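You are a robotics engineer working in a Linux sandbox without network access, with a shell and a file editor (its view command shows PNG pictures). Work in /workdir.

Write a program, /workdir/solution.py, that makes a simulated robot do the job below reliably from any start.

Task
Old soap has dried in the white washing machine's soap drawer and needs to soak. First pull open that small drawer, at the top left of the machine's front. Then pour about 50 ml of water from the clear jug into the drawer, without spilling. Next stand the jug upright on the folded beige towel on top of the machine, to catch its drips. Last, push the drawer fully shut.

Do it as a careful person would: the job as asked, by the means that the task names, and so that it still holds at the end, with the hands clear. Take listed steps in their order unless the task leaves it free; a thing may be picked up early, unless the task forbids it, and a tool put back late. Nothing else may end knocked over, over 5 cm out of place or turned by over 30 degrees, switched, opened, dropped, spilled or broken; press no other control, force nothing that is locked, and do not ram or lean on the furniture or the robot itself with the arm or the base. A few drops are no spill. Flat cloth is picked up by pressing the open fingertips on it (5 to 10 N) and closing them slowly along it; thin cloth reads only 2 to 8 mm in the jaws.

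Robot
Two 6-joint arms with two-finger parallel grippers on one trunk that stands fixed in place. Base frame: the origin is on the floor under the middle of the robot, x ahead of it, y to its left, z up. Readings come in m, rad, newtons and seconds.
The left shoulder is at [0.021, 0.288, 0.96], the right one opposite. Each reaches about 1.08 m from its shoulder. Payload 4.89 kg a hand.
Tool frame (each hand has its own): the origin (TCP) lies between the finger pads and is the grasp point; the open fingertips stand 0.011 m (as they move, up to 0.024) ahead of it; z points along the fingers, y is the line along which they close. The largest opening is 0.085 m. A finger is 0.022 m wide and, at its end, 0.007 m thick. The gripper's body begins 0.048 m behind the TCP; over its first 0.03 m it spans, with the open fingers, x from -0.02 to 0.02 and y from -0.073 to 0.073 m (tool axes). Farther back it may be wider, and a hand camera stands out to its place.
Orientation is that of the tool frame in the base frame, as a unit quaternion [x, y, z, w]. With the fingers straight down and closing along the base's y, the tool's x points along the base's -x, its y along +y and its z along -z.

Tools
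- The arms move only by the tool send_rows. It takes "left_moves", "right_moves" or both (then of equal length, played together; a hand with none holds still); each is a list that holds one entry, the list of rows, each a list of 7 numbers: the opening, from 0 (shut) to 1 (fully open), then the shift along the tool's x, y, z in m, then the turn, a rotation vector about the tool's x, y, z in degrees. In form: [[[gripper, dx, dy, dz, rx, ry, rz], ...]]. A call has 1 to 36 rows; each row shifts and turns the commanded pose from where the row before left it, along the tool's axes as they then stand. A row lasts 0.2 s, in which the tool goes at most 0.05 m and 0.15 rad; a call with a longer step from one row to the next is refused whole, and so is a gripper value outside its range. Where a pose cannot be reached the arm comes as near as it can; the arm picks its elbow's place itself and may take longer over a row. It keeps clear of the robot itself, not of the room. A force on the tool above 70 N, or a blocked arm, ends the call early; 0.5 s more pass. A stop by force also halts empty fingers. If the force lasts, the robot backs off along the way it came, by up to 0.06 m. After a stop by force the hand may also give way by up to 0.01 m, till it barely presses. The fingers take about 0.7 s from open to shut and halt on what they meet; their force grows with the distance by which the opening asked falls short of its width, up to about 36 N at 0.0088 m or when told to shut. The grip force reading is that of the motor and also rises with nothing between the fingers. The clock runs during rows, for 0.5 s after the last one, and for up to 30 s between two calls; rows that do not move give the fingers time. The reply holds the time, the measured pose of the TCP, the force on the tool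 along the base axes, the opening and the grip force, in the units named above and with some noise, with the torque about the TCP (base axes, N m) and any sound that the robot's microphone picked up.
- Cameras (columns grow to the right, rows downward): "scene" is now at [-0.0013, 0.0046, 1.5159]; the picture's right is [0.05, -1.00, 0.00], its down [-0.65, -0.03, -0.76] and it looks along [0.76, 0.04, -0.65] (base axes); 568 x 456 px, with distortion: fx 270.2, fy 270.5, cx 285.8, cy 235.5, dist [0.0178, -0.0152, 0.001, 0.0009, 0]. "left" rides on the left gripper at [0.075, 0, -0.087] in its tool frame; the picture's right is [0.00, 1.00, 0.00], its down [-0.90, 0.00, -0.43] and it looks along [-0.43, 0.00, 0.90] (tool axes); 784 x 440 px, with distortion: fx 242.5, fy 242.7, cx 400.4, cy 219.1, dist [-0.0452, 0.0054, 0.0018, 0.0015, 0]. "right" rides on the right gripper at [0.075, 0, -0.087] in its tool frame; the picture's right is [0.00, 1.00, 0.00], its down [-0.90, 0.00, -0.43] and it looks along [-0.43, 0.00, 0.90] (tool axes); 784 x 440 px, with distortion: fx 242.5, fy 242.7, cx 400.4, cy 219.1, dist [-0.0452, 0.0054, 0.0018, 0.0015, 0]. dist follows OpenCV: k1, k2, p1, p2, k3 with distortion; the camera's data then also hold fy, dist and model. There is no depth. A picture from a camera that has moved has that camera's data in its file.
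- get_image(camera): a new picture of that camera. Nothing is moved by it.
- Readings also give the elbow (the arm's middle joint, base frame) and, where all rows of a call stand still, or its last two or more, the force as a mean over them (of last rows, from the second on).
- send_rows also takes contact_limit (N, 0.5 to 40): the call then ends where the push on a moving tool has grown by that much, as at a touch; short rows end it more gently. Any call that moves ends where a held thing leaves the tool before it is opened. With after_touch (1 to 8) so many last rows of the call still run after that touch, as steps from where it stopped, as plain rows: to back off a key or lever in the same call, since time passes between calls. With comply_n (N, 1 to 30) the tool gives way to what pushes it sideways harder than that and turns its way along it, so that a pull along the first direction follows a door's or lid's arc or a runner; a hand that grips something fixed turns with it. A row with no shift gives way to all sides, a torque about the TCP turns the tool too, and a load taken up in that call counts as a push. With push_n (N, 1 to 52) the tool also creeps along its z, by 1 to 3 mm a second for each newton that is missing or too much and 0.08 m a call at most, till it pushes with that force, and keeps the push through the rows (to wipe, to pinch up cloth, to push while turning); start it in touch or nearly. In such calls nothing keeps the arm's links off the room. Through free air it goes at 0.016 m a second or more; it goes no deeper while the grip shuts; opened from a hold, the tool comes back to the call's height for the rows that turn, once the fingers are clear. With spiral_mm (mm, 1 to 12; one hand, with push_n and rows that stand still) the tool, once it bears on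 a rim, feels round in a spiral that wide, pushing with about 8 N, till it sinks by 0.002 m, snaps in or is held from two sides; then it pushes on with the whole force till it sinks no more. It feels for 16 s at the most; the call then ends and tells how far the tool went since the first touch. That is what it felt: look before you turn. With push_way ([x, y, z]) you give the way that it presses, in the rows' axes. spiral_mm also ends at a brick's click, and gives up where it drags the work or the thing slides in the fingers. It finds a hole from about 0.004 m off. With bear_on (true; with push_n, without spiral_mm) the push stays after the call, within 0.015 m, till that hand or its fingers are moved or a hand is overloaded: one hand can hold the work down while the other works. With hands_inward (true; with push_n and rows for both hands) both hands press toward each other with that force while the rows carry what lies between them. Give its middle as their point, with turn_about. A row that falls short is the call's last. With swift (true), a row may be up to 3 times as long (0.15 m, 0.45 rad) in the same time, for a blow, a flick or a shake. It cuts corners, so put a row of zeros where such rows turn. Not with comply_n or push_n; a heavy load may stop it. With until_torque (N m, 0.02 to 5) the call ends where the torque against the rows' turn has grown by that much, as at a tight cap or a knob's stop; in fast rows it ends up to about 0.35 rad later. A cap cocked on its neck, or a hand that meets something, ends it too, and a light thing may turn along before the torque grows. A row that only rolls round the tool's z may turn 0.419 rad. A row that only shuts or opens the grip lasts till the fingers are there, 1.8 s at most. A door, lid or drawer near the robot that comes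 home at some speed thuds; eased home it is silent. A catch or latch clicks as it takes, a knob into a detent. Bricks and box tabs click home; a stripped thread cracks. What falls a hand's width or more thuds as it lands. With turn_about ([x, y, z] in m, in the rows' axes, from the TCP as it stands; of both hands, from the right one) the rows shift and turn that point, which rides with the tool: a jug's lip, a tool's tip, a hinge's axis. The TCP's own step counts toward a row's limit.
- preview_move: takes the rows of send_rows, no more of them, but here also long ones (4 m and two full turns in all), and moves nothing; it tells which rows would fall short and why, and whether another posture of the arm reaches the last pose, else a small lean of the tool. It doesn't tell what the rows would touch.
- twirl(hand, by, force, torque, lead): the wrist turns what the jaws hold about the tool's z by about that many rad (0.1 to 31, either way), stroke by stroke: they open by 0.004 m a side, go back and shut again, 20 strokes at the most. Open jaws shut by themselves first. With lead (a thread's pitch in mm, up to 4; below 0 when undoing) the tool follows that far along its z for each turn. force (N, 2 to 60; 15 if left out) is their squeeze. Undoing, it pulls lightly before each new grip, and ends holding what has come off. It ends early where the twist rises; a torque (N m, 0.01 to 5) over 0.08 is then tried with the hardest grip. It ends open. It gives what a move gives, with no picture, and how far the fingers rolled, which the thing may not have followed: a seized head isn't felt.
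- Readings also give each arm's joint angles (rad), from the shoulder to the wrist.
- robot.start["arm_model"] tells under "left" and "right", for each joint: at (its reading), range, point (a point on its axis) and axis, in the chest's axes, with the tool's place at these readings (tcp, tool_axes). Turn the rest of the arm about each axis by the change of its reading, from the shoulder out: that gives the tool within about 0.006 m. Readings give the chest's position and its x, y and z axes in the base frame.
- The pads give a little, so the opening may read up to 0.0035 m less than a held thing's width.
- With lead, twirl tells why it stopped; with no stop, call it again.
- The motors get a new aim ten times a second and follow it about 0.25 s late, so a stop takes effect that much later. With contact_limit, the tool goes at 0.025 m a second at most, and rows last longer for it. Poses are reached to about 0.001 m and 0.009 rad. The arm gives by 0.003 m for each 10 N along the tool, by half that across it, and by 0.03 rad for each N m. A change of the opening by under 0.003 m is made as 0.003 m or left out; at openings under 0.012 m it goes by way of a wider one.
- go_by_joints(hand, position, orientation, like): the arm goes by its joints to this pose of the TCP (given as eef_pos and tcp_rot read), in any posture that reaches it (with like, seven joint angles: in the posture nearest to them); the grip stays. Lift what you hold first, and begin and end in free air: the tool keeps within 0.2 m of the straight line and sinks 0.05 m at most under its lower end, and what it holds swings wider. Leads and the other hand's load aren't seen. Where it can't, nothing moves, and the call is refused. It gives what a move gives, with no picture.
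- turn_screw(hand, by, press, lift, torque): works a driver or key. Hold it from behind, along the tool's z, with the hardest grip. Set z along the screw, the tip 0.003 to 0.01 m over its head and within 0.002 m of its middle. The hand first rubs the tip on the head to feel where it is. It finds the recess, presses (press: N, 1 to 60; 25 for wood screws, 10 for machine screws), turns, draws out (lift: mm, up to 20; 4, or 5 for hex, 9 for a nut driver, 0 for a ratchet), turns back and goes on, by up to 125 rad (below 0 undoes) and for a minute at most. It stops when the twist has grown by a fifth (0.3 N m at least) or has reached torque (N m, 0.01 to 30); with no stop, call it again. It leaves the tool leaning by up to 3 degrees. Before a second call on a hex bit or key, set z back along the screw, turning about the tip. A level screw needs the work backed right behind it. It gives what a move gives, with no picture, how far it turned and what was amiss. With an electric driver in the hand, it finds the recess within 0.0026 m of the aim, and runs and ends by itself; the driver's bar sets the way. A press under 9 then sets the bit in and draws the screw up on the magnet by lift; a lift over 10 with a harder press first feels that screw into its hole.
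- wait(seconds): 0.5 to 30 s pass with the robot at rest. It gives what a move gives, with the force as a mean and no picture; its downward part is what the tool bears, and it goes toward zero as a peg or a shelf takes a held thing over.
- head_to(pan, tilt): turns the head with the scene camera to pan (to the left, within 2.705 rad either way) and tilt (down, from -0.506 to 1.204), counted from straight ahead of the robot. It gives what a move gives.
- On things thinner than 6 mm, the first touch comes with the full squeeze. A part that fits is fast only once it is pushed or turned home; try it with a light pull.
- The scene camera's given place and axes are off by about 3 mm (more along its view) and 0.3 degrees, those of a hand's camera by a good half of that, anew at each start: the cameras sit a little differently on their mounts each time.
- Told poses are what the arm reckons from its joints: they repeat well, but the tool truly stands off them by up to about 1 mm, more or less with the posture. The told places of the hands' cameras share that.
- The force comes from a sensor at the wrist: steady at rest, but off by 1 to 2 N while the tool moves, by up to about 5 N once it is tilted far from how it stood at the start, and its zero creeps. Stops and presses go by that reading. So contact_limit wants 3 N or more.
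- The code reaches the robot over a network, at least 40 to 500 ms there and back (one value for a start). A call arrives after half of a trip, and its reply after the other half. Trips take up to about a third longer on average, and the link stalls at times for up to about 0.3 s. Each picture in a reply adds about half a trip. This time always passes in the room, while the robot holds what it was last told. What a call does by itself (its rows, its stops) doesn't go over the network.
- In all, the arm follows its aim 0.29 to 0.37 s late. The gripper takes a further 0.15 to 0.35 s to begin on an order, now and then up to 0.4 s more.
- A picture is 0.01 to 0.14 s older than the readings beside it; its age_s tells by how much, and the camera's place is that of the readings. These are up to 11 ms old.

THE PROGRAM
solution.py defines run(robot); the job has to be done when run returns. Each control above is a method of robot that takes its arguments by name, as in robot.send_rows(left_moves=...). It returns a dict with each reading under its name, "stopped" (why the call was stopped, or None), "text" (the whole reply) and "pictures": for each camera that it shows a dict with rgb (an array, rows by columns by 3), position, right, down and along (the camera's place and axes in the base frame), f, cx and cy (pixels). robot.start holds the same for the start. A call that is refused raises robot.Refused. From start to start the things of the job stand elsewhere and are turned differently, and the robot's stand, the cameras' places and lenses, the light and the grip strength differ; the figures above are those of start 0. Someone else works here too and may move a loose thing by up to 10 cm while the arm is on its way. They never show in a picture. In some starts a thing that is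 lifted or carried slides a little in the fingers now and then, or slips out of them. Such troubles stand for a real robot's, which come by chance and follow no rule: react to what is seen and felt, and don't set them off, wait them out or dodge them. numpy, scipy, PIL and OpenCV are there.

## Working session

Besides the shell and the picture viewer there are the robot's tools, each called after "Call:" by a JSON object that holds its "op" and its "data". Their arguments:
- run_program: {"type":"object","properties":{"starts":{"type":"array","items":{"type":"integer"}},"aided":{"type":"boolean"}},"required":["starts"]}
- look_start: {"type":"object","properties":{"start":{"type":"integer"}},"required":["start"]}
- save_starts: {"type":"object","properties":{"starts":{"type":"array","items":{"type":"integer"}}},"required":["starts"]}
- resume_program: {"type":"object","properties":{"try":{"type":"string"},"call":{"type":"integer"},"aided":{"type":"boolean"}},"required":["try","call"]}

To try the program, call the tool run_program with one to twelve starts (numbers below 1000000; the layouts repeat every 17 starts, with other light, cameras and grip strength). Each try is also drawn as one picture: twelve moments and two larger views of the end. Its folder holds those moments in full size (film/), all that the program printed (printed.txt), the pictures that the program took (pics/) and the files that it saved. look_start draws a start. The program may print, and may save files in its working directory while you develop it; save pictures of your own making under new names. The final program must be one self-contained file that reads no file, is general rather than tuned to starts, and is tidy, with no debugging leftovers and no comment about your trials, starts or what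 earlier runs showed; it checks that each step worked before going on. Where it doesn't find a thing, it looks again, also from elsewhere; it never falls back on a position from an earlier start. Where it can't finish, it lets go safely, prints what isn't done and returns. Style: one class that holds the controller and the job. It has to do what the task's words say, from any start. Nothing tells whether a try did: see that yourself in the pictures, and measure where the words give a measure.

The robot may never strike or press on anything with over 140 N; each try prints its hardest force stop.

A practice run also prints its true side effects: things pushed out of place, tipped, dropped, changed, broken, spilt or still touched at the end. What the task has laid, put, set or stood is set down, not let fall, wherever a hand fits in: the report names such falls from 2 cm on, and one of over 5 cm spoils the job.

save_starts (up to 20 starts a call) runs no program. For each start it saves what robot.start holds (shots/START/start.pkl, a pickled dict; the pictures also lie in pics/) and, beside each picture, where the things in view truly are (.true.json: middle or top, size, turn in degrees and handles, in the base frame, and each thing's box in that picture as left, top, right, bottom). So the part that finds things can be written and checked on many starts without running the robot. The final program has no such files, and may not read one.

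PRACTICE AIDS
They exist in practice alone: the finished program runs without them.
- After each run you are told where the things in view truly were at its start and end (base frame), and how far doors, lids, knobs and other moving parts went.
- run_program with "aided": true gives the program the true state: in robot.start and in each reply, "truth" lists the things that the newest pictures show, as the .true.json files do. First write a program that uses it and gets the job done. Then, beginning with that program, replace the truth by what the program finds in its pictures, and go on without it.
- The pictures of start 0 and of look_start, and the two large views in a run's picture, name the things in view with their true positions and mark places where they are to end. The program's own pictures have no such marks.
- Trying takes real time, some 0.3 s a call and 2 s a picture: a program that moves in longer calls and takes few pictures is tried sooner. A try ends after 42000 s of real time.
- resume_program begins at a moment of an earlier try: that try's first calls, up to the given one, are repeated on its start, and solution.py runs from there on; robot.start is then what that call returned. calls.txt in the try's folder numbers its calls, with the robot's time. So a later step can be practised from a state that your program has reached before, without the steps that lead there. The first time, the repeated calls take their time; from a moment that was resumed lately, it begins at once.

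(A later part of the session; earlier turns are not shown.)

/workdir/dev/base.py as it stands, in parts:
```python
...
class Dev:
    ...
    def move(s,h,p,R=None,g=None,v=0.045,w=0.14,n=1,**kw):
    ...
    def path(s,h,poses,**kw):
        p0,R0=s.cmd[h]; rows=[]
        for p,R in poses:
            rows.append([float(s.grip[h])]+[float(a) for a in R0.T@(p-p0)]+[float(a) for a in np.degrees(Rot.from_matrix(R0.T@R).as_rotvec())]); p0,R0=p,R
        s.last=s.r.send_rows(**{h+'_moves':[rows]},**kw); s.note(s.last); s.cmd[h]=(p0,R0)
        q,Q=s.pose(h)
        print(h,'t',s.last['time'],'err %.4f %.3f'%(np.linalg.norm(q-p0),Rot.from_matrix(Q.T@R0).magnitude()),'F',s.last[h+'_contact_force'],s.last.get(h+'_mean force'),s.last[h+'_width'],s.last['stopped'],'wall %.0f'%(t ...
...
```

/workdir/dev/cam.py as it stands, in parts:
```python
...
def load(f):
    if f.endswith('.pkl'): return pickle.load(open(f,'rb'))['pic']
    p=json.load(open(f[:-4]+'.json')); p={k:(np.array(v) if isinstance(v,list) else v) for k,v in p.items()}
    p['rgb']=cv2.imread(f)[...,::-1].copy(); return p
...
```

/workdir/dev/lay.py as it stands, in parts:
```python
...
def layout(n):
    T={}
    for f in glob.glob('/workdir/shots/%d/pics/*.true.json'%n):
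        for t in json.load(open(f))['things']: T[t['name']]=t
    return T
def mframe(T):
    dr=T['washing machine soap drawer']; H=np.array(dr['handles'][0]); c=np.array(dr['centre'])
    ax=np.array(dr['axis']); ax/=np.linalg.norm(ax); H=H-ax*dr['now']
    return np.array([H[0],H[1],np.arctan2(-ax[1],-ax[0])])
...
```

```bash
cd /workdir; cat > dev/p0_head.py <<'E'
"""Open the soap drawer, pour 50 ml into it, stand the jug on the towel and shut the drawer.

Poses are 4x4 matrices, often stacked. The machine's frame lies on the floor under the grip of the
shut drawer, x into the machine and y to the left. The jug's lies in its foot, x toward the handle.
"""
from itertools import product

import cv2
import numpy as np
from scipy.spatial.transform import Rotation, Slerp

X, Y, Z = np.eye(3)
SIDE = {"left": 1, "right": -1}
JOINT_LOW = np.array([-2.967, -1.658, 0.25, -1.152, 0.2, -3.054])
JOINT_HIGH = np.array([2.967, 1.955, 2.862, 4.765, 2.94, 3.054])
HAND_CAMERA = np.array([0.075, 0.0, -0.087])

TOP = 0.85
TOWEL_TOP = 0.905
DRAWER_OUT = 0.18
JUG_HEIGHT, FOOT_RADIUS, RIM_RADIUS = 0.16, 0.0475, 0.0535


def shift(*offset):
    offset = np.stack(np.broadcast_arrays(*offset), -1) if len(offset) == 3 else np.asarray(offset[0])
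    pose = np.tile(np.eye(4), offset.shape[:-1] + (1, 1))
    pose[..., :3, 3] = offset
    return pose


def turn(axis, angle):
    pose = np.tile(np.eye(4), np.shape(angle) + (1, 1))
    first, second = (axis + 1) % 3, (axis + 2) % 3
    pose[..., first, first] = pose[..., second, second] = np.cos(angle)
    pose[..., second, first] = np.sin(angle)
    pose[..., first, second] = -np.sin(angle)
    return pose


def apply(pose, points):
    return np.asarray(points) @ np.swapaxes(pose[..., :3, :3], -1, -2) + pose[..., None, :3, 3]


def heading(pose):
    return np.arctan2(pose[..., 1, 0], pose[..., 0, 0])


def wrapped(angle):
    return (angle + np.pi) % (2 * np.pi) - np.pi


def pointing(pitch, bearing=0.0):
    """Tool turned to point pitch degrees below the level, with its camera underneath."""
    return turn(2, np.radians(bearing)) @ turn(1, np.radians(90 + np.asarray(pitch)))


def ring(radius, height, count):
    angle = np.linspace(0, 2 * np.pi, count + 1)
    return np.stack(np.broadcast_arrays(radius * np.cos(angle), radius * np.sin(angle), height), -1)


def grid(*ranges):
    return np.array(list(product(*ranges)), float)


inv = np.linalg.inv
norm = np.linalg.norm


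class SoapDrawerJob:
    def __init__(self, robot):
        self.robot = robot
        self.state = robot.start
        self.aim = {hand: self.measured(hand) for hand in SIDE}
        self.grip = {hand: 1.0 for hand in SIDE}
        self.random = np.random.default_rng(0)
        self.machine = self.jug = self.towel = self.bottle = None
        self.opening = 0.0
        self.holder = self.hold = None

E
cat > dev/p1_arm.py <<'E'
    # ---- Arm model and clearances ----

    @staticmethod
    def links(hand, joints):
        """Poses along the arm, from the shoulder to the tool."""
        side, q = SIDE[hand], np.moveaxis(joints, -1, 0)
        mount = np.array([[-1, 0, 0, 0], [0, 0, -side, 0], [0, -side, 0, 0], [0, 0, 0, 1]])
        chain = [shift(0.06, 0.42 * side, 0.96) @ turn(2, -side * q[0]) @ shift(0, -0.138 * side, 0)]
        for link in (turn(1, q[1]) @ shift(0, 0, 0.425), shift(0, 0.131 * side, 0),
                     turn(1, q[2]) @ shift(0, 0, 0.392), shift(0, -0.127 * side, 0),
                     turn(1, -q[3]) @ shift(0.1, 0, 0),
                     turn(0, side * q[4]) @ turn(1, q[5]) @ mount @ shift(0, 0, 0.242)):
            chain.append(chain[-1] @ link)
        return chain

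    @staticmethod
    def joints(hand, pose):
        """Joint angles in the arm's working posture; out of reach the elbow comes out straight."""
        side = SIDE[hand]
        wrist = pose[..., :3, 3] - 0.242 * pose[..., :3, 2] - [0.06, 0.42 * side, 0.96]
        reach = np.sqrt(np.maximum(wrist[..., 0] ** 2 + wrist[..., 1] ** 2 - 0.134 ** 2, 0))
        swing = np.arctan2(wrist[..., 1], wrist[..., 0]) + np.arctan2(0.134 * side, reach)
        mount = np.array([[-1, 0, 0], [0, 0, -side], [0, -side, 0]])
        rest = side * (turn(2, -swing) @ pose)[..., :3, :3] @ mount
        pitch = np.arctan2(rest[..., 0, 1], rest[..., 2, 1])
        out, up = reach - 0.1 * np.cos(pitch), wrist[..., 2] + 0.1 * np.sin(pitch)
        elbow = np.arccos(np.clip((out ** 2 + up ** 2 - 0.425 ** 2 - 0.392 ** 2) / (2 * 0.425 * 0.392), -1, 1))
        shoulder = np.arctan2(out, up) - np.arctan2(0.392 * np.sin(elbow), 0.425 + 0.392 * np.cos(elbow))
        return np.stack([-side * swing, shoulder, elbow, wrapped(shoulder + elbow - pitch - 1.8) + 1.8,
                         np.arccos(np.clip(side * rest[..., 1, 1], -1, 1)),
                         np.arctan2(rest[..., 1, 0], -rest[..., 1, 2])], -1)

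    def balls(self, hand, pose, grip):
        """Centres and radii of balls that cover the hand and the arm."""
        finger = 0.043 * grip + 0.004
        parts = np.array([[0, way * y, z, radius] for way in (1, -1) for y, z, radius in
                          ((finger, 0.008, 0.012), (finger + 0.004, -0.015, 0.015),
                           (finger + 0.012, -0.04, 0.018), (finger / 2 + 0.028, -0.07, 0.022))]
                         + [[0.075, 0, -0.097, 0.03], [0.04, 0, -0.11, 0.03]]
                         + [[0, 0, -back, 0.045] for back in (0.1, 0.14, 0.18)])
        chain = [link[..., :3, 3] for link in self.links(hand, self.joints(hand, pose))]
        arm = [chain[i] + (chain[i + 1] - chain[i]) * part for i in (0, 2) for part in np.linspace(0, 1, 7)]
        arm = np.stack(arm + chain[4:6], -2)
        return (np.concatenate([apply(pose, parts[:, :3]), arm], -2),
                np.concatenate([parts[:, 3], np.full(arm.shape[-2], 0.065)]))

    @staticmethod
    def jug_points():
        wall = [ring(np.interp(z, [0, JUG_HEIGHT], [FOOT_RADIUS, RIM_RADIUS]), z, 12)[1:]
                for z in np.linspace(0, JUG_HEIGHT, 9)]
        return np.vstack(wall + [grid([0.098], [-0.015, 0.015], np.linspace(0.035, 0.147, 6))])

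    def obstacles(self, skip):
        """Boxes (pose, low corner, high corner, rounding) of what the arms must keep clear of."""
        drawer = self.machine @ shift(-self.opening, 0, 0)
        boxes = [("machine", self.machine, (0.02, -0.49, 0), (0.6, 0.11, TOP), 0),
                 ("door", self.machine, (-0.06, -0.45, 0), (0.1, 0.06, 0.68), 0),
                 ("dial", self.machine, (-0.008, -0.21, 0.75), (0.1, -0.16, 0.8), 0),
                 ("dryer", self.machine, (-0.02, -1.2, 0), (0.6, -0.5, 0.86), 0),
                 ("basket", self.machine, (0.12, -1.2, 0), (0.6, -0.59, 1.13), 0.06),
                 ("wall", self.machine, (0.6, -2, 0), (1, 2, 2), 0),
                 ("rack", self.machine, (0, 0.42, 0), (0.6, 1.2, 1.2), 0),
                 ("fridge", self.machine, (-0.7, 0.53, 0), (0, 1.2, 1.17), 0),
                 ("drawer", drawer, (0.03, -0.09, 0.73), (0.22, 0.082, 0.814), 0),
                 ("drawer", drawer, (0.021, -0.105, 0.73), (0.041, 0.105, 0.823), 0),
                 ("drawer", drawer, (0, -0.06, 0.741), (0.03, 0.06, 0.765), 0),
                 ("bottle", self.bottle, (-0.016, -0.053, -1), (0.016, 0.053, 0.23), 0.03),
                 ("bottle", self.bottle, (0, 0, -1), (0, 0, 0.285), 0.035),
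                 ("towel", self.towel, (-0.1, -0.07, -1), (0.1, 0.07, TOWEL_TOP - TOP), 0.02),
                 ("jug", self.jug, (0, 0, -1), (0, 0, JUG_HEIGHT), RIM_RADIUS),
                 ("jug", self.jug, (0, 0, -1), (0.085, 0, 0.147), 0.013)]
        return [box[1:] for box in boxes if box[0] not in skip and box[1] is not None]

    def distance(self, points, skip=()):
        """Distance of each point from the nearest obstacle, below zero inside one."""
        nearest = np.inf
        for pose, low, high, rounding in self.obstacles(skip):
            local = apply(inv(pose), points)
            over = np.maximum(low - local, local - high)
            aside = np.hypot(*np.moveaxis(np.maximum(over[..., :2], 0), -1, 0))
            aside += np.minimum(np.maximum(over[..., 0], over[..., 1]), 0) - rounding
            above = over[..., 2]
            nearest = np.minimum(nearest, np.hypot(np.maximum(aside, 0), np.maximum(above, 0))
                                 + np.minimum(np.maximum(aside, above), 0))
        return nearest

    def leeway(self, hand, pose, hold=None, skip=(), grip=None):
        """Room to spare at each tool pose, in m; a tenth of a joint's spare angle counts as well."""
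        grip = (self.grip[hand] if hold is None else 0.45) if grip is None else grip
        skip = skip if hold is None else (*skip, "jug")
        other = "left" if hand == "right" else "right"
        joints = self.joints(hand, pose)
        centres, radii = self.balls(hand, pose, grip)
        others = self.balls(other, self.aim[other], self.grip[other])[0]
        spare = [0.1 * np.minimum(joints - JOINT_LOW, JOINT_HIGH - joints).min(-1),
                 centres[..., -1, 0] - 0.22,
                 norm(centres[..., None, :] - others[8:], axis=-1).min((-1, -2)) - 0.16,
                 (self.distance(centres, skip) - radii).min(-1)]
        if hold is not None:
            spare.append(self.distance(apply(pose @ inv(hold), self.jug_points()), skip).min(-1))
        return np.min(spare, 0)

    # ---- Moving ----

    def measured(self, hand):
        pose = shift(self.state[hand + "_eef_pos"])
        pose[:3, :3] = Rotation.from_quat(self.state[hand + "_tcp_rot"]).as_matrix()
        return pose

    @staticmethod
    def paced(poses, stride=0.04, spin=0.13, eased=False):
        """Poses, one for each row, along the straight legs between the given ones."""
        poses = np.array(poses)
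        turns = Rotation.from_matrix(poses[:, :3, :3])
        effort = np.maximum(norm(np.diff(poses[:, :3, 3], axis=0), axis=1) / stride,
                            (turns[:-1].inv() * turns[1:]).magnitude() / spin)
        marks = np.concatenate([[0], np.cumsum(effort + 1e-6)])
        part = np.linspace(0, 1, int(np.ceil(marks[-1] * (1.5 if eased else 1))) + 1)[1:]
        at = np.minimum(part * part * (3 - 2 * part) if eased else part, 1) * marks[-1]
        rows = shift(*[np.interp(at, marks, poses[:, axis, 3]) for axis in range(3)])
        rows[:, :3, :3] = Slerp(marks, turns)(at).as_matrix()
        return rows

    def play(self, hand, poses, **options):
        """Sends one row for each pose. Tells whether a touch that was asked for ended the move."""
        for first in range(0, len(poses), 36):
            part = np.array([self.aim[hand], *poses[first:first + 36]])
            steps = inv(part[:-1]) @ part[1:]
            rows = np.column_stack([np.full(len(steps), self.grip[hand]), steps[:, :3, 3],
                                    Rotation.from_matrix(steps[:, :3, :3]).as_rotvec(degrees=True)])
            self.state = self.robot.send_rows(**{hand + "_moves": [rows.tolist()]}, **options)
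            stopped, reached = self.state["stopped"], self.measured(hand)
            miss = inv(reached) @ part[-1]
            short = norm(miss[:3, 3]) > 0.015 or Rotation.from_matrix(miss[:3, :3]).magnitude() > 0.08
            self.aim[hand] = reached if stopped or short else part[-1]
            if stopped and "contact_limit" in options and "asked" in stopped:
                return True
            if stopped or short:
                raise RuntimeError(f"the {hand} arm stopped short ({stopped or 'out of reach'})")
        return False

    def slide(self, hand, *goals, stride=0.04, spin=0.13, eased=False, **options):
        return self.play(hand, self.paced([self.aim[hand], *goals], stride, spin, eased), **options)

    def set_grip(self, hand, opening):
        self.grip[hand] = opening
        self.play(hand, [self.aim[hand]] * 5)

    def route(self, hand, goal):
        """A clear way for the empty hand, straight in the joints or by up to two places between."""
        ends = np.array([self.aim[hand], goal])
        wanted = np.minimum(self.leeway(hand, ends) - 0.004, 0.025)
        start, end = self.joints(hand, ends)
        for attempt in range(300):
            stops = [start, end]
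            if attempt:
                spread = min(0.25, 0.03 + 0.004 * attempt)
                stops[1:1] = [self.joints(hand, shift(self.random.normal([-spread / 4, 0, spread], spread / 2))
                                          @ self.links(hand, start + (end - start) * part)[-1])
                              for part in np.sort(self.random.random(1 + attempt % 2))]
            legs = [np.linspace(a, b, 2 + int(np.abs(b - a).max() / 0.04)) for a, b in zip(stops, stops[1:])]
            poses = self.links(hand, np.vstack(legs))[-1]
            from_ends = norm(poses[:, None, :3, 3] - ends[:, :3, 3], axis=-1)
            if np.all(self.leeway(hand, poses) >= np.minimum(0.025, (wanted + 0.1 * from_ends).min(1))):
                return [*poses[1:-1], goal]
        raise RuntimeError(f"the {hand} arm has no clear way")

    def travel(self, hand, goal):
        self.slide(hand, *self.route(hand, goal))

    @staticmethod
    def rest_pose(hand):
        return shift(0.42, 0.4 * SIDE[hand], 1.26) @ pointing(90)

    def carry_route(self, hand, hold, start, goal):
        """Tool poses that take the upright jug from start to goal clear of everything, or None."""
        wanted = min(0.015, self.leeway(hand, np.array([start, goal]) @ hold, hold).min() - 0.003)
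        short_turn = wrapped(heading(goal) - heading(start))
        front = apply(self.machine, [[0.06, -0.08, 0]])[0]
        for spin, height, detour, span in product((short_turn, short_turn - np.copysign(2 * np.pi, short_turn)),
                                                  (0, TOWEL_TOP + 0.025, TOWEL_TOP + 0.07), (0, 1),
                                                  ((0, 1), (0.5, 1), (0, 0.5))):
            part = np.linspace(0, 1, 41)
            ends = np.array([start[:3, 3], goal[:3, 3]])
            middle = front if detour else ends.mean(0)
            across = shift(*[np.interp(part, [0, 0.5, 1], [ends[0, i], middle[i], ends[1, i]]) for i in (0, 1)],
                           max(height, *ends[:, 2]))
            across = across @ turn(2, heading(start) + spin * np.interp(part, span, [0, 1]))
            poses = np.array([start, *across, goal]) @ hold
            if self.leeway(hand, self.paced(poses, 0.015, 0.07), hold).min() >= wanted:
                return poses
        return None

E
cat > dev/p2_plan.py <<'E'
    # ---- Planning the jug's way ----

    @staticmethod
    def pinch(angle, side, lean):
        """Tool pose in the jug's frame that pinches the wall under the rim, angle degrees off the handle."""
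        return (turn(2, np.radians(angle)) @ shift(0.0513, 0, 0.144) @ turn(1, 0.037)
                @ turn(2, -side * np.pi / 2) @ pointing(90 - lean))

    def pouring(self, hold, swing, tilt):
        """Poses of the jug tilted by these degrees, its lip low over the drawer's wide compartment."""
        height = np.interp(tilt, [0, 20, 30, 40, 50, 56, 60, 65, 70, 80],
                           [1.035, 0.98, 0.935, 0.895, 0.87, 0.86, 0.854, 0.847, 0.842, 0.836])
        lip = shift(-0.057, np.interp(tilt, [30, 55], [0.04, 0.028]), height)
        return (self.machine @ lip @ turn(2, np.radians(90 + swing)) @ turn(1, -np.radians(tilt))
                @ shift(RIM_RADIUS, 0, -JUG_HEIGHT) @ turn(2, -np.arctan2(hold[1, 3], hold[0, 3])))

    def best_swing(self, hold):
        """The pouring direction, in degrees off square to the drawer, and the leeway it leaves."""
        swings = np.array([0, -10, 10, -20, 20])
        tilts = np.array([0, 20, 35, 50, 60, 68, 76])
        poses = np.array([self.pouring(hold, swing, tilts) for swing in swings]) @ hold
        room = np.minimum(self.leeway("right", poses, hold, ("drawer",)).min(1),
                          0.012 + self.leeway("right", poses, hold).min(1))
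        best = np.argmax(np.minimum(room, 0.018) - 1e-4 * np.abs(swings))
        return swings[best], room[best]

    def landings(self, hand, hold, start, spots):
        """Upright poses of the jug just over these spots that the hand reaches, the handiest first."""
        turns = np.radians(np.arange(-180, 180, 15))
        poses = (shift(spots)[:, None] @ turn(2, heading(start) + turns)).reshape(-1, 4, 4)
        tools = shift(0, 0, 0.025) @ poses @ hold
        room = np.minimum(self.leeway(hand, tools, hold),
                          self.leeway(hand, poses @ hold @ shift(0, 0, -0.07), skip=("jug",), grip=0.45))
        merit = np.minimum(room, 0.02) - 0.002 * np.tile(np.abs(turns), len(spots))
        merit -= 0.1 * norm(poses[:, :3, 3] - spots[0], axis=1)
        return [shift(0, 0, 0.025) @ poses[i] for i in np.argsort(-merit) if room[i] > 0.008]

    def landing_route(self, hand, hold, start, spots):
        for goal in self.landings(hand, hold, start, spots)[:6]:
            poses = self.carry_route(hand, hold, start, goal)
            if poses is not None:
                return poses
        return None

    def towel_spots(self):
        return self.towel[:3, 3] + [[0, 0, TOWEL_TOP - TOP], [-0.012, -0.008, TOWEL_TOP - TOP]]

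    def near_spots(self):
        """Free places at the front of the machine's top."""
        spots = apply(self.machine, grid([0.1, 0.14], [-0.06, -0.02, -0.1, 0.02, -0.15, -0.2], [TOP]))
        room = self.distance(spots + 0.03 * Z, ("machine", "drawer", "dial", "jug"))
        return spots[room > min(0.08, room.max() - 0.01)]

    def pinches(self, hand, widest):
        """Pinches on the standing jug that this hand reaches, the handiest first."""
        angles = [way * angle for way in (1, -1) for angle in range(40, widest + 1, 10)]
        choices = grid(angles, [1, -1], [4, 14, 24])
        holds = self.pinch(*choices.T)
        stages = np.array([self.jug @ holds, self.jug @ holds @ shift(0, 0, -0.07), shift(0, 0, 0.03) @ self.jug @ holds])
        room = self.leeway(hand, stages, skip=("jug",), grip=0.45).min(0)
        facing = heading(self.jug) + np.radians(choices[:, 0]) - heading(self.machine)
        merit = (np.minimum(room, 0.035) - 3e-4 * np.abs(choices[:, 2] - 14) - 1e-4 * np.abs(np.abs(choices[:, 0]) - 65)
                 - 0.004 * np.abs(wrapped(facing - np.pi / 2)) + 0.004 * choices[:, 1])
        return [holds[i] for i in np.argsort(-merit) if room[i] > 0.008]

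    def plan_pinch(self, to_pour):
        """A pinch with which the right hand can do the rest of the job, or None."""
        lifted = shift(0, 0, 0.025) @ self.jug
        for hold in self.pinches("right", 120 if to_pour else 180):
            start = lifted
            if to_pour:
                swing, room = self.best_swing(hold)
                start = self.pouring(hold, swing, 0)
                if room < 0.012 or self.carry_route("right", hold, lifted, start) is None:
                    continue
            if self.landing_route("right", hold, start, self.towel_spots()) is not None:
                return hold
        return None

    def plan_fetch(self):
        """A hand and a pinch that bring the jug to the front of the machine."""
        for hand in SIDE:
            for hold in self.pinches(hand, 180)[:12]:
                if self.landing_route(hand, hold, shift(0, 0, 0.025) @ self.jug, self.near_spots()) is not None:
                    return hand, hold
        raise RuntimeError("neither hand reaches the jug")

E
cat > dev/t_plan.py <<'E'
import sys,time,pickle,types; sys.path.insert(0,'/workdir/dev')
exec(''.join(open('/workdir/dev/%s.py'%f).read() for f in('p0_head','p1_arm','p2_plan')))
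from lay import *; import kin
np.set_printoptions(precision=3,suppress=True,linewidth=200)
BY=[0,0.03,-0.06,-0.11,-0.1,-0.17,0.03,-0.11,-0.11,0.05,-0.07,0.0,-0.08,-0.16,0.02,-0.12,0.04]
def setup(n):
    st=pickle.load(open('/workdir/shots/%d/start.pkl'%n,'rb')); J=SoapDrawerJob(types.SimpleNamespace(start=st))
    T=layout(n); m=mframe(T); J.machine=shift(m[0],m[1],0)@turn(2,m[2])
    j=T['water jug']; J.jug=shift(*j['centre'][:2],TOP)@turn(2,np.radians(j['yaw']+180))@shift(-0.024,0,0)
    t=T['folded hand towel']; J.towel=shift(*t['centre'][:2],TOP)@turn(2,np.radians(t['yaw']))
    J.bottle=J.machine@shift(0.41,BY[n],TOP); J.opening=0.18
    return J
def desc(J,h): return 'd%4.0f lean %3.0f side %d'%(np.degrees(np.arctan2(h[1,3],h[0,3])),np.degrees(np.arcsin(-h[2,0])),np.sign(np.cross(h[:3,3],h[:3,0])[2]))
if __name__=='__main__':
  for n in range(17):
    J=setup(n)
    if n==0:
        for h in SIDE:
            q=J.joints(h,J.aim[h]); print(q,np.delete(J.state[h+'_joint angles'],2),np.abs(J.links(h,q)[-1]-J.aim[h]).max())
        print(J.pinch(0,1,15))
    J.aim={h:J.rest_pose(h) for h in SIDE}
    t0=time.time(); h=J.plan_pinch(True)
    if h is None:
        hand,h=J.plan_fetch(); print(n,'fetch',hand,desc(J,h),'%.1f'%(time.time()-t0))
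        r=J.landing_route(hand,h,shift(0,0,0.025)@J.jug,J.near_spots()); J.jug=shift(0,0,-0.025)@r[-1]@inv(h); print('   to',(inv(J.machine)@J.jug)[:3,3],np.degrees(heading(J.jug)))
        h=J.plan_pinch(True)
    print(n,desc(J,h),J.best_swing(h),'%.1f'%(time.time()-t0),J.leeway('right',J.jug@h,skip=('jug',),grip=.45))
E
python3 dev/t_plan.py
```

```text
[ 0.288 -0.102  1.461  1.357  1.57   0.288] [ 0.288 -0.101  1.459  1.356  1.571  0.288] 2.220446049250313e-16
[ 0.129 -0.021  1.379  1.358  1.571  0.129] [ 0.129 -0.021  1.379  1.358  1.571  0.129] 3.3531534706070367e-16
[[-0.01   0.999 -0.036  0.051]
 [ 0.966  0.    -0.259  0.   ]
 [-0.259 -0.037 -0.965  0.144]
 [ 0.     0.     0.     1.   ]]
0 d  60 lean  14 side 1 (np.int64(0), np.float64(0.02192309449095321)) 0.1 0.10080424842381747
1 d  90 lean  24 side 1 (np.int64(20), np.float64(0.016470217046003665)) 27.4 0.05873348628550527
2 d -60 lean  14 side 1 (np.int64(0), np.float64(0.02192309449095323)) 0.1 0.08210762463688015
3 d  60 lean  14 side 1 (np.int64(0), np.float64(0.02192309449095322)) 0.1 0.056503910725179185
4 d -70 lean  14 side 1 (np.int64(0), np.float64(0.022695414003571494)) 0.1 0.07310652105599841
5 fetch left d -70 lean  14 side 1 0.7
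   to [ 0.1  -0.06  0.85] -125.00000000000001Traceback (most recent call last):
  File "/workdir/dev/t_plan.py", line 27, in <module>
    print(n,desc(J,h),J.best_swing(h),'%.1f'%(time.time()-t0),J.leeway('right',J.jug@h,skip=('jug',),grip=.45))
            ~~~~^^^^^
  File "/workdir/dev/t_plan.py", line 13, in desc
    def desc(J,h): return 'd%4.0f lean %3.0f side %d'%(np.degrees(np.arctan2(h[1,3],h[0,3])),np.degrees(np.arcsin(-h[2,0])),np.sign(np.cross(h[:3,3],h[:3,0])[2]))
                                                                             ~^^^^^
TypeError: 'NoneType' object is not subscriptable
```

```bash
cd /workdir; sed -i 's/return shift(0.42, 0.4 \* SIDE\[hand\], 1.26) @ pointing(90)/return shift(0.36, 0.55 * SIDE[hand], 1.28) @ pointing(90)/' dev/p1_arm.py; timeout 500 python3 dev/t_plan.py
```

```text
[ 0.288 -0.102  1.461  1.357  1.57   0.288] [ 0.288 -0.101  1.459  1.356  1.571  0.288] 2.220446049250313e-16
[ 0.129 -0.021  1.379  1.358  1.571  0.129] [ 0.129 -0.021  1.379  1.358  1.571  0.129] 3.3531534706070367e-16
[[-0.01   0.999 -0.036  0.051]
 [ 0.966  0.    -0.259  0.   ]
 [-0.259 -0.037 -0.965  0.144]
 [ 0.     0.     0.     1.   ]]
0 d  60 lean  14 side 1 (np.int64(0), np.float64(0.02192309449095321)) 0.1 0.10080424842381747
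1 d  60 lean  14 side 1 (np.int64(0), np.float64(0.02192309449095322)) 0.1 0.048052137598230675
2 d -60 lean  14 side 1 (np.int64(0), np.float64(0.02192309449095323)) 0.1 0.08210762463688015
3 d  60 lean  14 side 1 (np.int64(0), np.float64(0.02192309449095322)) 0.1 0.056503910725179185
4 d -70 lean  14 side 1 (np.int64(0), np.float64(0.022695414003571494)) 0.1 0.07310652105599841
5 d-110 lean  14 side 1 (np.int64(20), np.float64(0.014022036931010257)) 13.5 0.05278929065491356
6 d -40 lean  24 side 1 (np.int64(0), np.float64(0.02269541400357149)) 0.1 0.021841167970203114
7 d -70 lean  14 side 1 (np.int64(0), np.float64(0.022695414003571505)) 0.1 0.0646449247733427
8 fetch left d -60 lean  14 side 1 17.1
   to [ 0.1  -0.06  0.85] 139.0
8 d  90 lean  14 side 1 (np.int64(20), np.float64(0.016470217046003665)) 53.3 0.05783998411685857
9 d -60 lean  24 side 1 (np.int64(0), np.float64(0.021923094490953206)) 0.1 0.045591052450793694
10 d -60 lean  24 side 1 (np.int64(0), np.float64(0.021923094490953213)) 0.1 0.04607523329013618
11 d -60 lean  24 side 1 (np.int64(0), np.float64(0.021923094490953216)) 0.1 0.041846526919931765
12 fetch left d-130 lean  24 side 1 0.1
   to [ 0.1  -0.06  0.85] -116.00000000000001
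12 d -70 lean  24 side 1 (np.int64(0), np.float64(0.022695414003571498)) 3.3 0.05981927694478828
13 d -60 lean  14 side 1 (np.int64(0), np.float64(0.02192309449095323)) 0.1 0.04804937518391139
14 d  80 lean  24 side 1 (np.int64(0), np.float64(0.019576096059814745)) 0.1 0.0544334217501267
15 d  60 lean  24 side 1 (np.int64(0), np.float64(0.021923094490953206)) 13.9 0.07779741325351806
16 d -70 lean  24 side 1 (np.int64(0), np.float64(0.022695414003571487)) 0.1 0.03423727864209537
```

```bash
cd /workdir; cat > /tmp/d.py <<'E'
import sys; sys.path.insert(0,'/workdir/dev')
from t_plan import *
for n in (8,5,15):
    J=setup(n); J.aim={h:J.rest_pose(h) for h in SIDE}; lifted=shift(0,0,0.025)@J.jug
    for hold in J.pinches('right',120)[:4]:
        sw,room=J.best_swing(hold); start=J.pouring(hold,sw,0)
        print(n,desc(J,hold),sw,round(room,3),J.carry_route('right',hold,lifted,start) is not None,len(J.landings('right',hold,start,J.towel_spots())),J.landing_route('right',hold,start,J.towel_spots()) is not None)
        P=J.pouring(hold,0,np.array([0,20,35,50,60,68,76])); print(J.leeway('right',P@hold,hold)); print(J.joints('right',P@hold)[[0,3,6]])
E
python3 /tmp/d.py
```

```text
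8 d  40 lean  14 side 1 10 0.022 True 31 False
[0.001 0.026 0.027 0.014 0.013 0.011 0.014]
[[0.793 1.093 0.258 1.478 1.783 0.875]
 [0.594 0.767 1.46  3.008 1.161 0.974]
 [0.478 0.908 1.589 3.706 0.865 1.26 ]]
8 d  50 lean  24 side 1 0 0.023 True 29 False
[0.031 0.026 0.027 0.014 0.013 0.011 0.014]
[[0.83  0.969 0.561 1.762 1.924 0.88 ]
 [0.645 0.776 1.496 3.163 1.346 1.04 ]
 [0.534 0.905 1.625 3.809 1.086 1.315]]
8 d  40 lean  24 side 1 0 0.023 True 29 False
[0.031 0.026 0.027 0.014 0.013 0.011 0.014]
[[0.83  0.969 0.561 1.762 1.924 0.88 ]
 [0.645 0.776 1.496 3.163 1.346 1.04 ]
 [0.534 0.905 1.625 3.809 1.086 1.315]]
8 d  50 lean  14 side 1 10 0.023 True 31 False
[0.001 0.026 0.027 0.014 0.013 0.011 0.014]
[[0.793 1.093 0.258 1.478 1.783 0.875]
 [0.594 0.767 1.46  3.008 1.161 0.974]
 [0.478 0.908 1.589 3.706 0.865 1.26 ]]
5 d -70 lean  14 side 1 10 0.023 True 20 False
[-0.     0.026  0.027  0.014  0.013  0.011  0.014]
[[0.877 1.101 0.245 1.482 1.777 0.828]
 [0.669 0.777 1.436 2.977 1.123 0.931]
 [0.55  0.921 1.556 3.667 0.811 1.232]]
5 d -80 lean  14 side 1 10 0.022 True 20 False
[-0.     0.026  0.027  0.014  0.013  0.011  0.014]
[[0.877 1.101 0.245 1.482 1.777 0.828]
 [0.669 0.777 1.436 2.977 1.123 0.931]
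 [0.55  0.921 1.556 3.667 0.811 1.232]]
5 d -90 lean  14 side 1 10 0.022 True 19 False
[-0.     0.026  0.027  0.013  0.012  0.01   0.013]
[[0.877 1.101 0.245 1.482 1.777 0.828]
 [0.669 0.777 1.436 2.977 1.123 0.931]
 [0.55  0.921 1.556 3.667 0.811 1.232]]
5 d -60 lean  14 side 1 10 0.022 True 20 False
[-0.     0.026  0.027  0.013  0.012  0.01   0.013]
[[0.877 1.101 0.245 1.482 1.777 0.828]
 [0.669 0.777 1.436 2.977 1.123 0.931]
 [0.55  0.921 1.556 3.667 0.811 1.232]]
15 d  60 lean  14 side 1 0 0.022 True 36 False
[0.033 0.026 0.027 0.013 0.012 0.01  0.013]
[[0.935 0.926 0.58  1.634 1.782 0.867]
 [0.726 0.713 1.563 3.052 1.148 0.96 ]
 [0.602 0.869 1.685 3.755 0.841 1.248]]
15 d  70 lean  14 side 1 0 0.023 True 36 False
[0.033 0.026 0.027 0.014 0.013 0.011 0.014]
[[0.935 0.926 0.58  1.634 1.782 0.867]
 [0.726 0.713 1.563 3.052 1.148 0.96 ]
 [0.602 0.869 1.685 3.755 0.841 1.248]]
15 d  50 lean  14 side 1 0 0.023 True 36 False
[0.033 0.026 0.027 0.014 0.013 0.011 0.014]
[[0.935 0.926 0.58  1.634 1.782 0.867]
 [0.726 0.713 1.563 3.052 1.148 0.96 ]
 [0.602 0.869 1.685 3.755 0.841 1.248]]
15 d  80 lean  14 side 1 0 0.02 True 36 False
[0.033 0.026 0.027 0.014 0.013 0.011 0.014]
[[0.935 0.926 0.58  1.634 1.782 0.867]
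 [0.726 0.713 1.563 3.052 1.148 0.96 ]
 [0.602 0.869 1.685 3.755 0.841 1.248]]
```

```bash
cd /workdir; python3 - <<'E'
s=open('dev/p2_plan.py').read()
a=s.index('        height = np.interp(tilt'); b=s.index('        return (self.machine @ lip')
s=s[:a]+'''        lip = shift(-0.057, np.interp(tilt, [0, 30, 48], [-0.06, 0.005, 0.028]),
                    np.interp(tilt, [0, 20, 30, 40, 50, 56, 60, 65, 70, 80],
                              [1.04, 0.995, 0.96, 0.91, 0.87, 0.86, 0.854, 0.847, 0.842, 0.836]))
'''+s[b:]
s=s.replace("tilts = np.array([0, 20, 35, 50, 60, 68, 76])","tilts = np.array([0, 15, 30, 40, 50, 60, 68, 76])")
open('dev/p2_plan.py','w').write(s)
E
timeout 500 python3 dev/t_plan.py | tail -20
cat > dev/t_plan2.py <<'E'
from t_plan import *
rng=np.random.default_rng(1); N=0;F=0;bad=0
for k in range(150):
    J=setup(k%17); J.aim={h:J.rest_pose(h) for h in SIDE}
    while 1:
        a=rng.uniform(0,6.28); d=rng.uniform(0,0.1); jug=shift(d*np.cos(a),d*np.sin(a),0)@J.jug@turn(2,rng.uniform(0,6.28))
        L=(inv(J.machine)@jug)[:3,3]
        if L[0]>0.075 and L[1]<0.055 and J.distance(apply(jug,J.jug_points()),('jug','machine')).min()>0.005: break
    J.jug=jug; t0=time.time(); msg=''
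    try:
        h=J.plan_pinch(True)
        if h is None:
            F+=1; hand,h=J.plan_fetch(); msg='fetch '+hand
            r=J.landing_route(hand,h,shift(0,0,0.025)@J.jug,J.near_spots()); J.jug=shift(0,0,-0.025)@r[-1]@inv(h)
            h=J.plan_pinch(True)
        if h is None: msg+=' FAIL'
    except RuntimeError as e: msg+=' FAIL '+str(e)
    if msg or time.time()-t0>3: print(k%17,jug[:2,3],L[:2],'%.0f'%np.degrees(heading(jug)),msg,'%.1f'%(time.time()-t0),flush=True)
E
cd dev; timeout 500 python3 t_plan2.py
```

```text
 [ 0.     0.     0.     1.   ]]
0 d  60 lean  14 side 1 (np.int64(0), np.float64(0.02192309449095321)) 0.1 0.10080424842381747
1 d  60 lean  14 side 1 (np.int64(0), np.float64(0.02192309449095322)) 0.1 0.048052137598230675
2 d -60 lean  14 side 1 (np.int64(0), np.float64(0.02192309449095323)) 0.1 0.08210762463688015
3 d  60 lean  14 side 1 (np.int64(0), np.float64(0.02192309449095322)) 0.1 0.056503910725179185
4 d -70 lean  14 side 1 (np.int64(0), np.float64(0.022695414003571494)) 0.1 0.07310652105599841
5 d -70 lean  14 side 1 (np.int64(0), np.float64(0.022695414003571505)) 0.1 0.06854390339066824
6 d -40 lean  24 side 1 (np.int64(0), np.float64(0.02269541400357149)) 0.1 0.021841167970203114
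7 d -70 lean  14 side 1 (np.int64(0), np.float64(0.022695414003571505)) 0.1 0.0646449247733427
8 d  40 lean  14 side 1 (np.int64(0), np.float64(0.02269541400357149)) 0.1 0.045946307192065654
9 d -60 lean  24 side 1 (np.int64(0), np.float64(0.021923094490953206)) 0.1 0.045591052450793694
10 d -60 lean  24 side 1 (np.int64(0), np.float64(0.021923094490953213)) 0.1 0.04607523329013618
11 d -60 lean  24 side 1 (np.int64(0), np.float64(0.021923094490953216)) 0.1 0.041846526919931765
12 fetch left d-130 lean  24 side 1 0.1
   to [ 0.1  -0.06  0.85] -116.00000000000001
12 d -80 lean  14 side 1 (np.int64(0), np.float64(0.02269541400357149)) 0.2 0.04171828338588771
13 d -60 lean  14 side 1 (np.int64(0), np.float64(0.02192309449095323)) 0.1 0.04804937518391139
14 d  80 lean  24 side 1 (np.int64(0), np.float64(0.018908034410253162)) 0.1 0.0544334217501267
15 d  60 lean  14 side 1 (np.int64(0), np.float64(0.021923094490953213)) 0.1 0.05785624904246568
16 d -70 lean  24 side 1 (np.int64(0), np.float64(0.022695414003571487)) 0.1 0.03423727864209537
1 [0.872 0.129] [ 0.288 -0.049] -67 fetch left 0.3
6 [0.863 0.157] [ 0.254 -0.002] 178 fetch left 0.2
9 [0.929 0.1  ] [0.285 0.033] 145 fetch left 0.2
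12 [1.015 0.189] [0.287 0.034] 130 fetch left 0.2
16 [0.816 0.083] [ 0.188 -0.085] -36  10.1
6 [0.855 0.076] [ 0.246 -0.083] -16 fetch left 12.8
12 [0.907 0.155] [0.177 0.011] 48 fetch left 0.2
16 [0.908 0.151] [ 0.286 -0.024] 148 fetch left 0.2
6 [0.881 0.177] [0.272 0.018] -88 fetch left 0.2
10 [0.911 0.125] [ 0.293 -0.006] 94 fetch left 0.2
12 [0.965 0.079] [ 0.227 -0.071] -41 fetch left 0.4
6 [0.895 0.183] [0.286 0.024] -119 fetch left 0.2
12 [0.963 0.133] [ 0.231 -0.017] 151 fetch left 0.2
6 [0.893 0.067] [ 0.284 -0.092] 158 fetch left 0.3
10 [0.872 0.085] [ 0.252 -0.044] 22 fetch left 0.4
12 [1.01  0.114] [ 0.276 -0.041] -175  FAIL neither hand reaches the jug 0.1
9 [0.892 0.119] [0.247 0.048] -27 fetch left 0.2
12 [1.001 0.038] [ 0.259 -0.115] 123  FAIL neither hand reaches the jug 0.1
16 [0.801 0.088] [ 0.175 -0.079] -8  15.3
12 [0.963 0.163] [0.233 0.012] 76 fetch left 0.3
16 [0.833 0.134] [ 0.21  -0.036] -7 fetch left 0.3
6 [0.898 0.114] [ 0.289 -0.045] -76 fetch left 0.2
12 [0.982 0.126] [ 0.249 -0.026] 154 fetch left 0.2
16 [0.859 0.198] [0.241 0.026] 55 fetch left 0.2
12 [0.918 0.111] [ 0.183 -0.035] -42 fetch left 0.3
```

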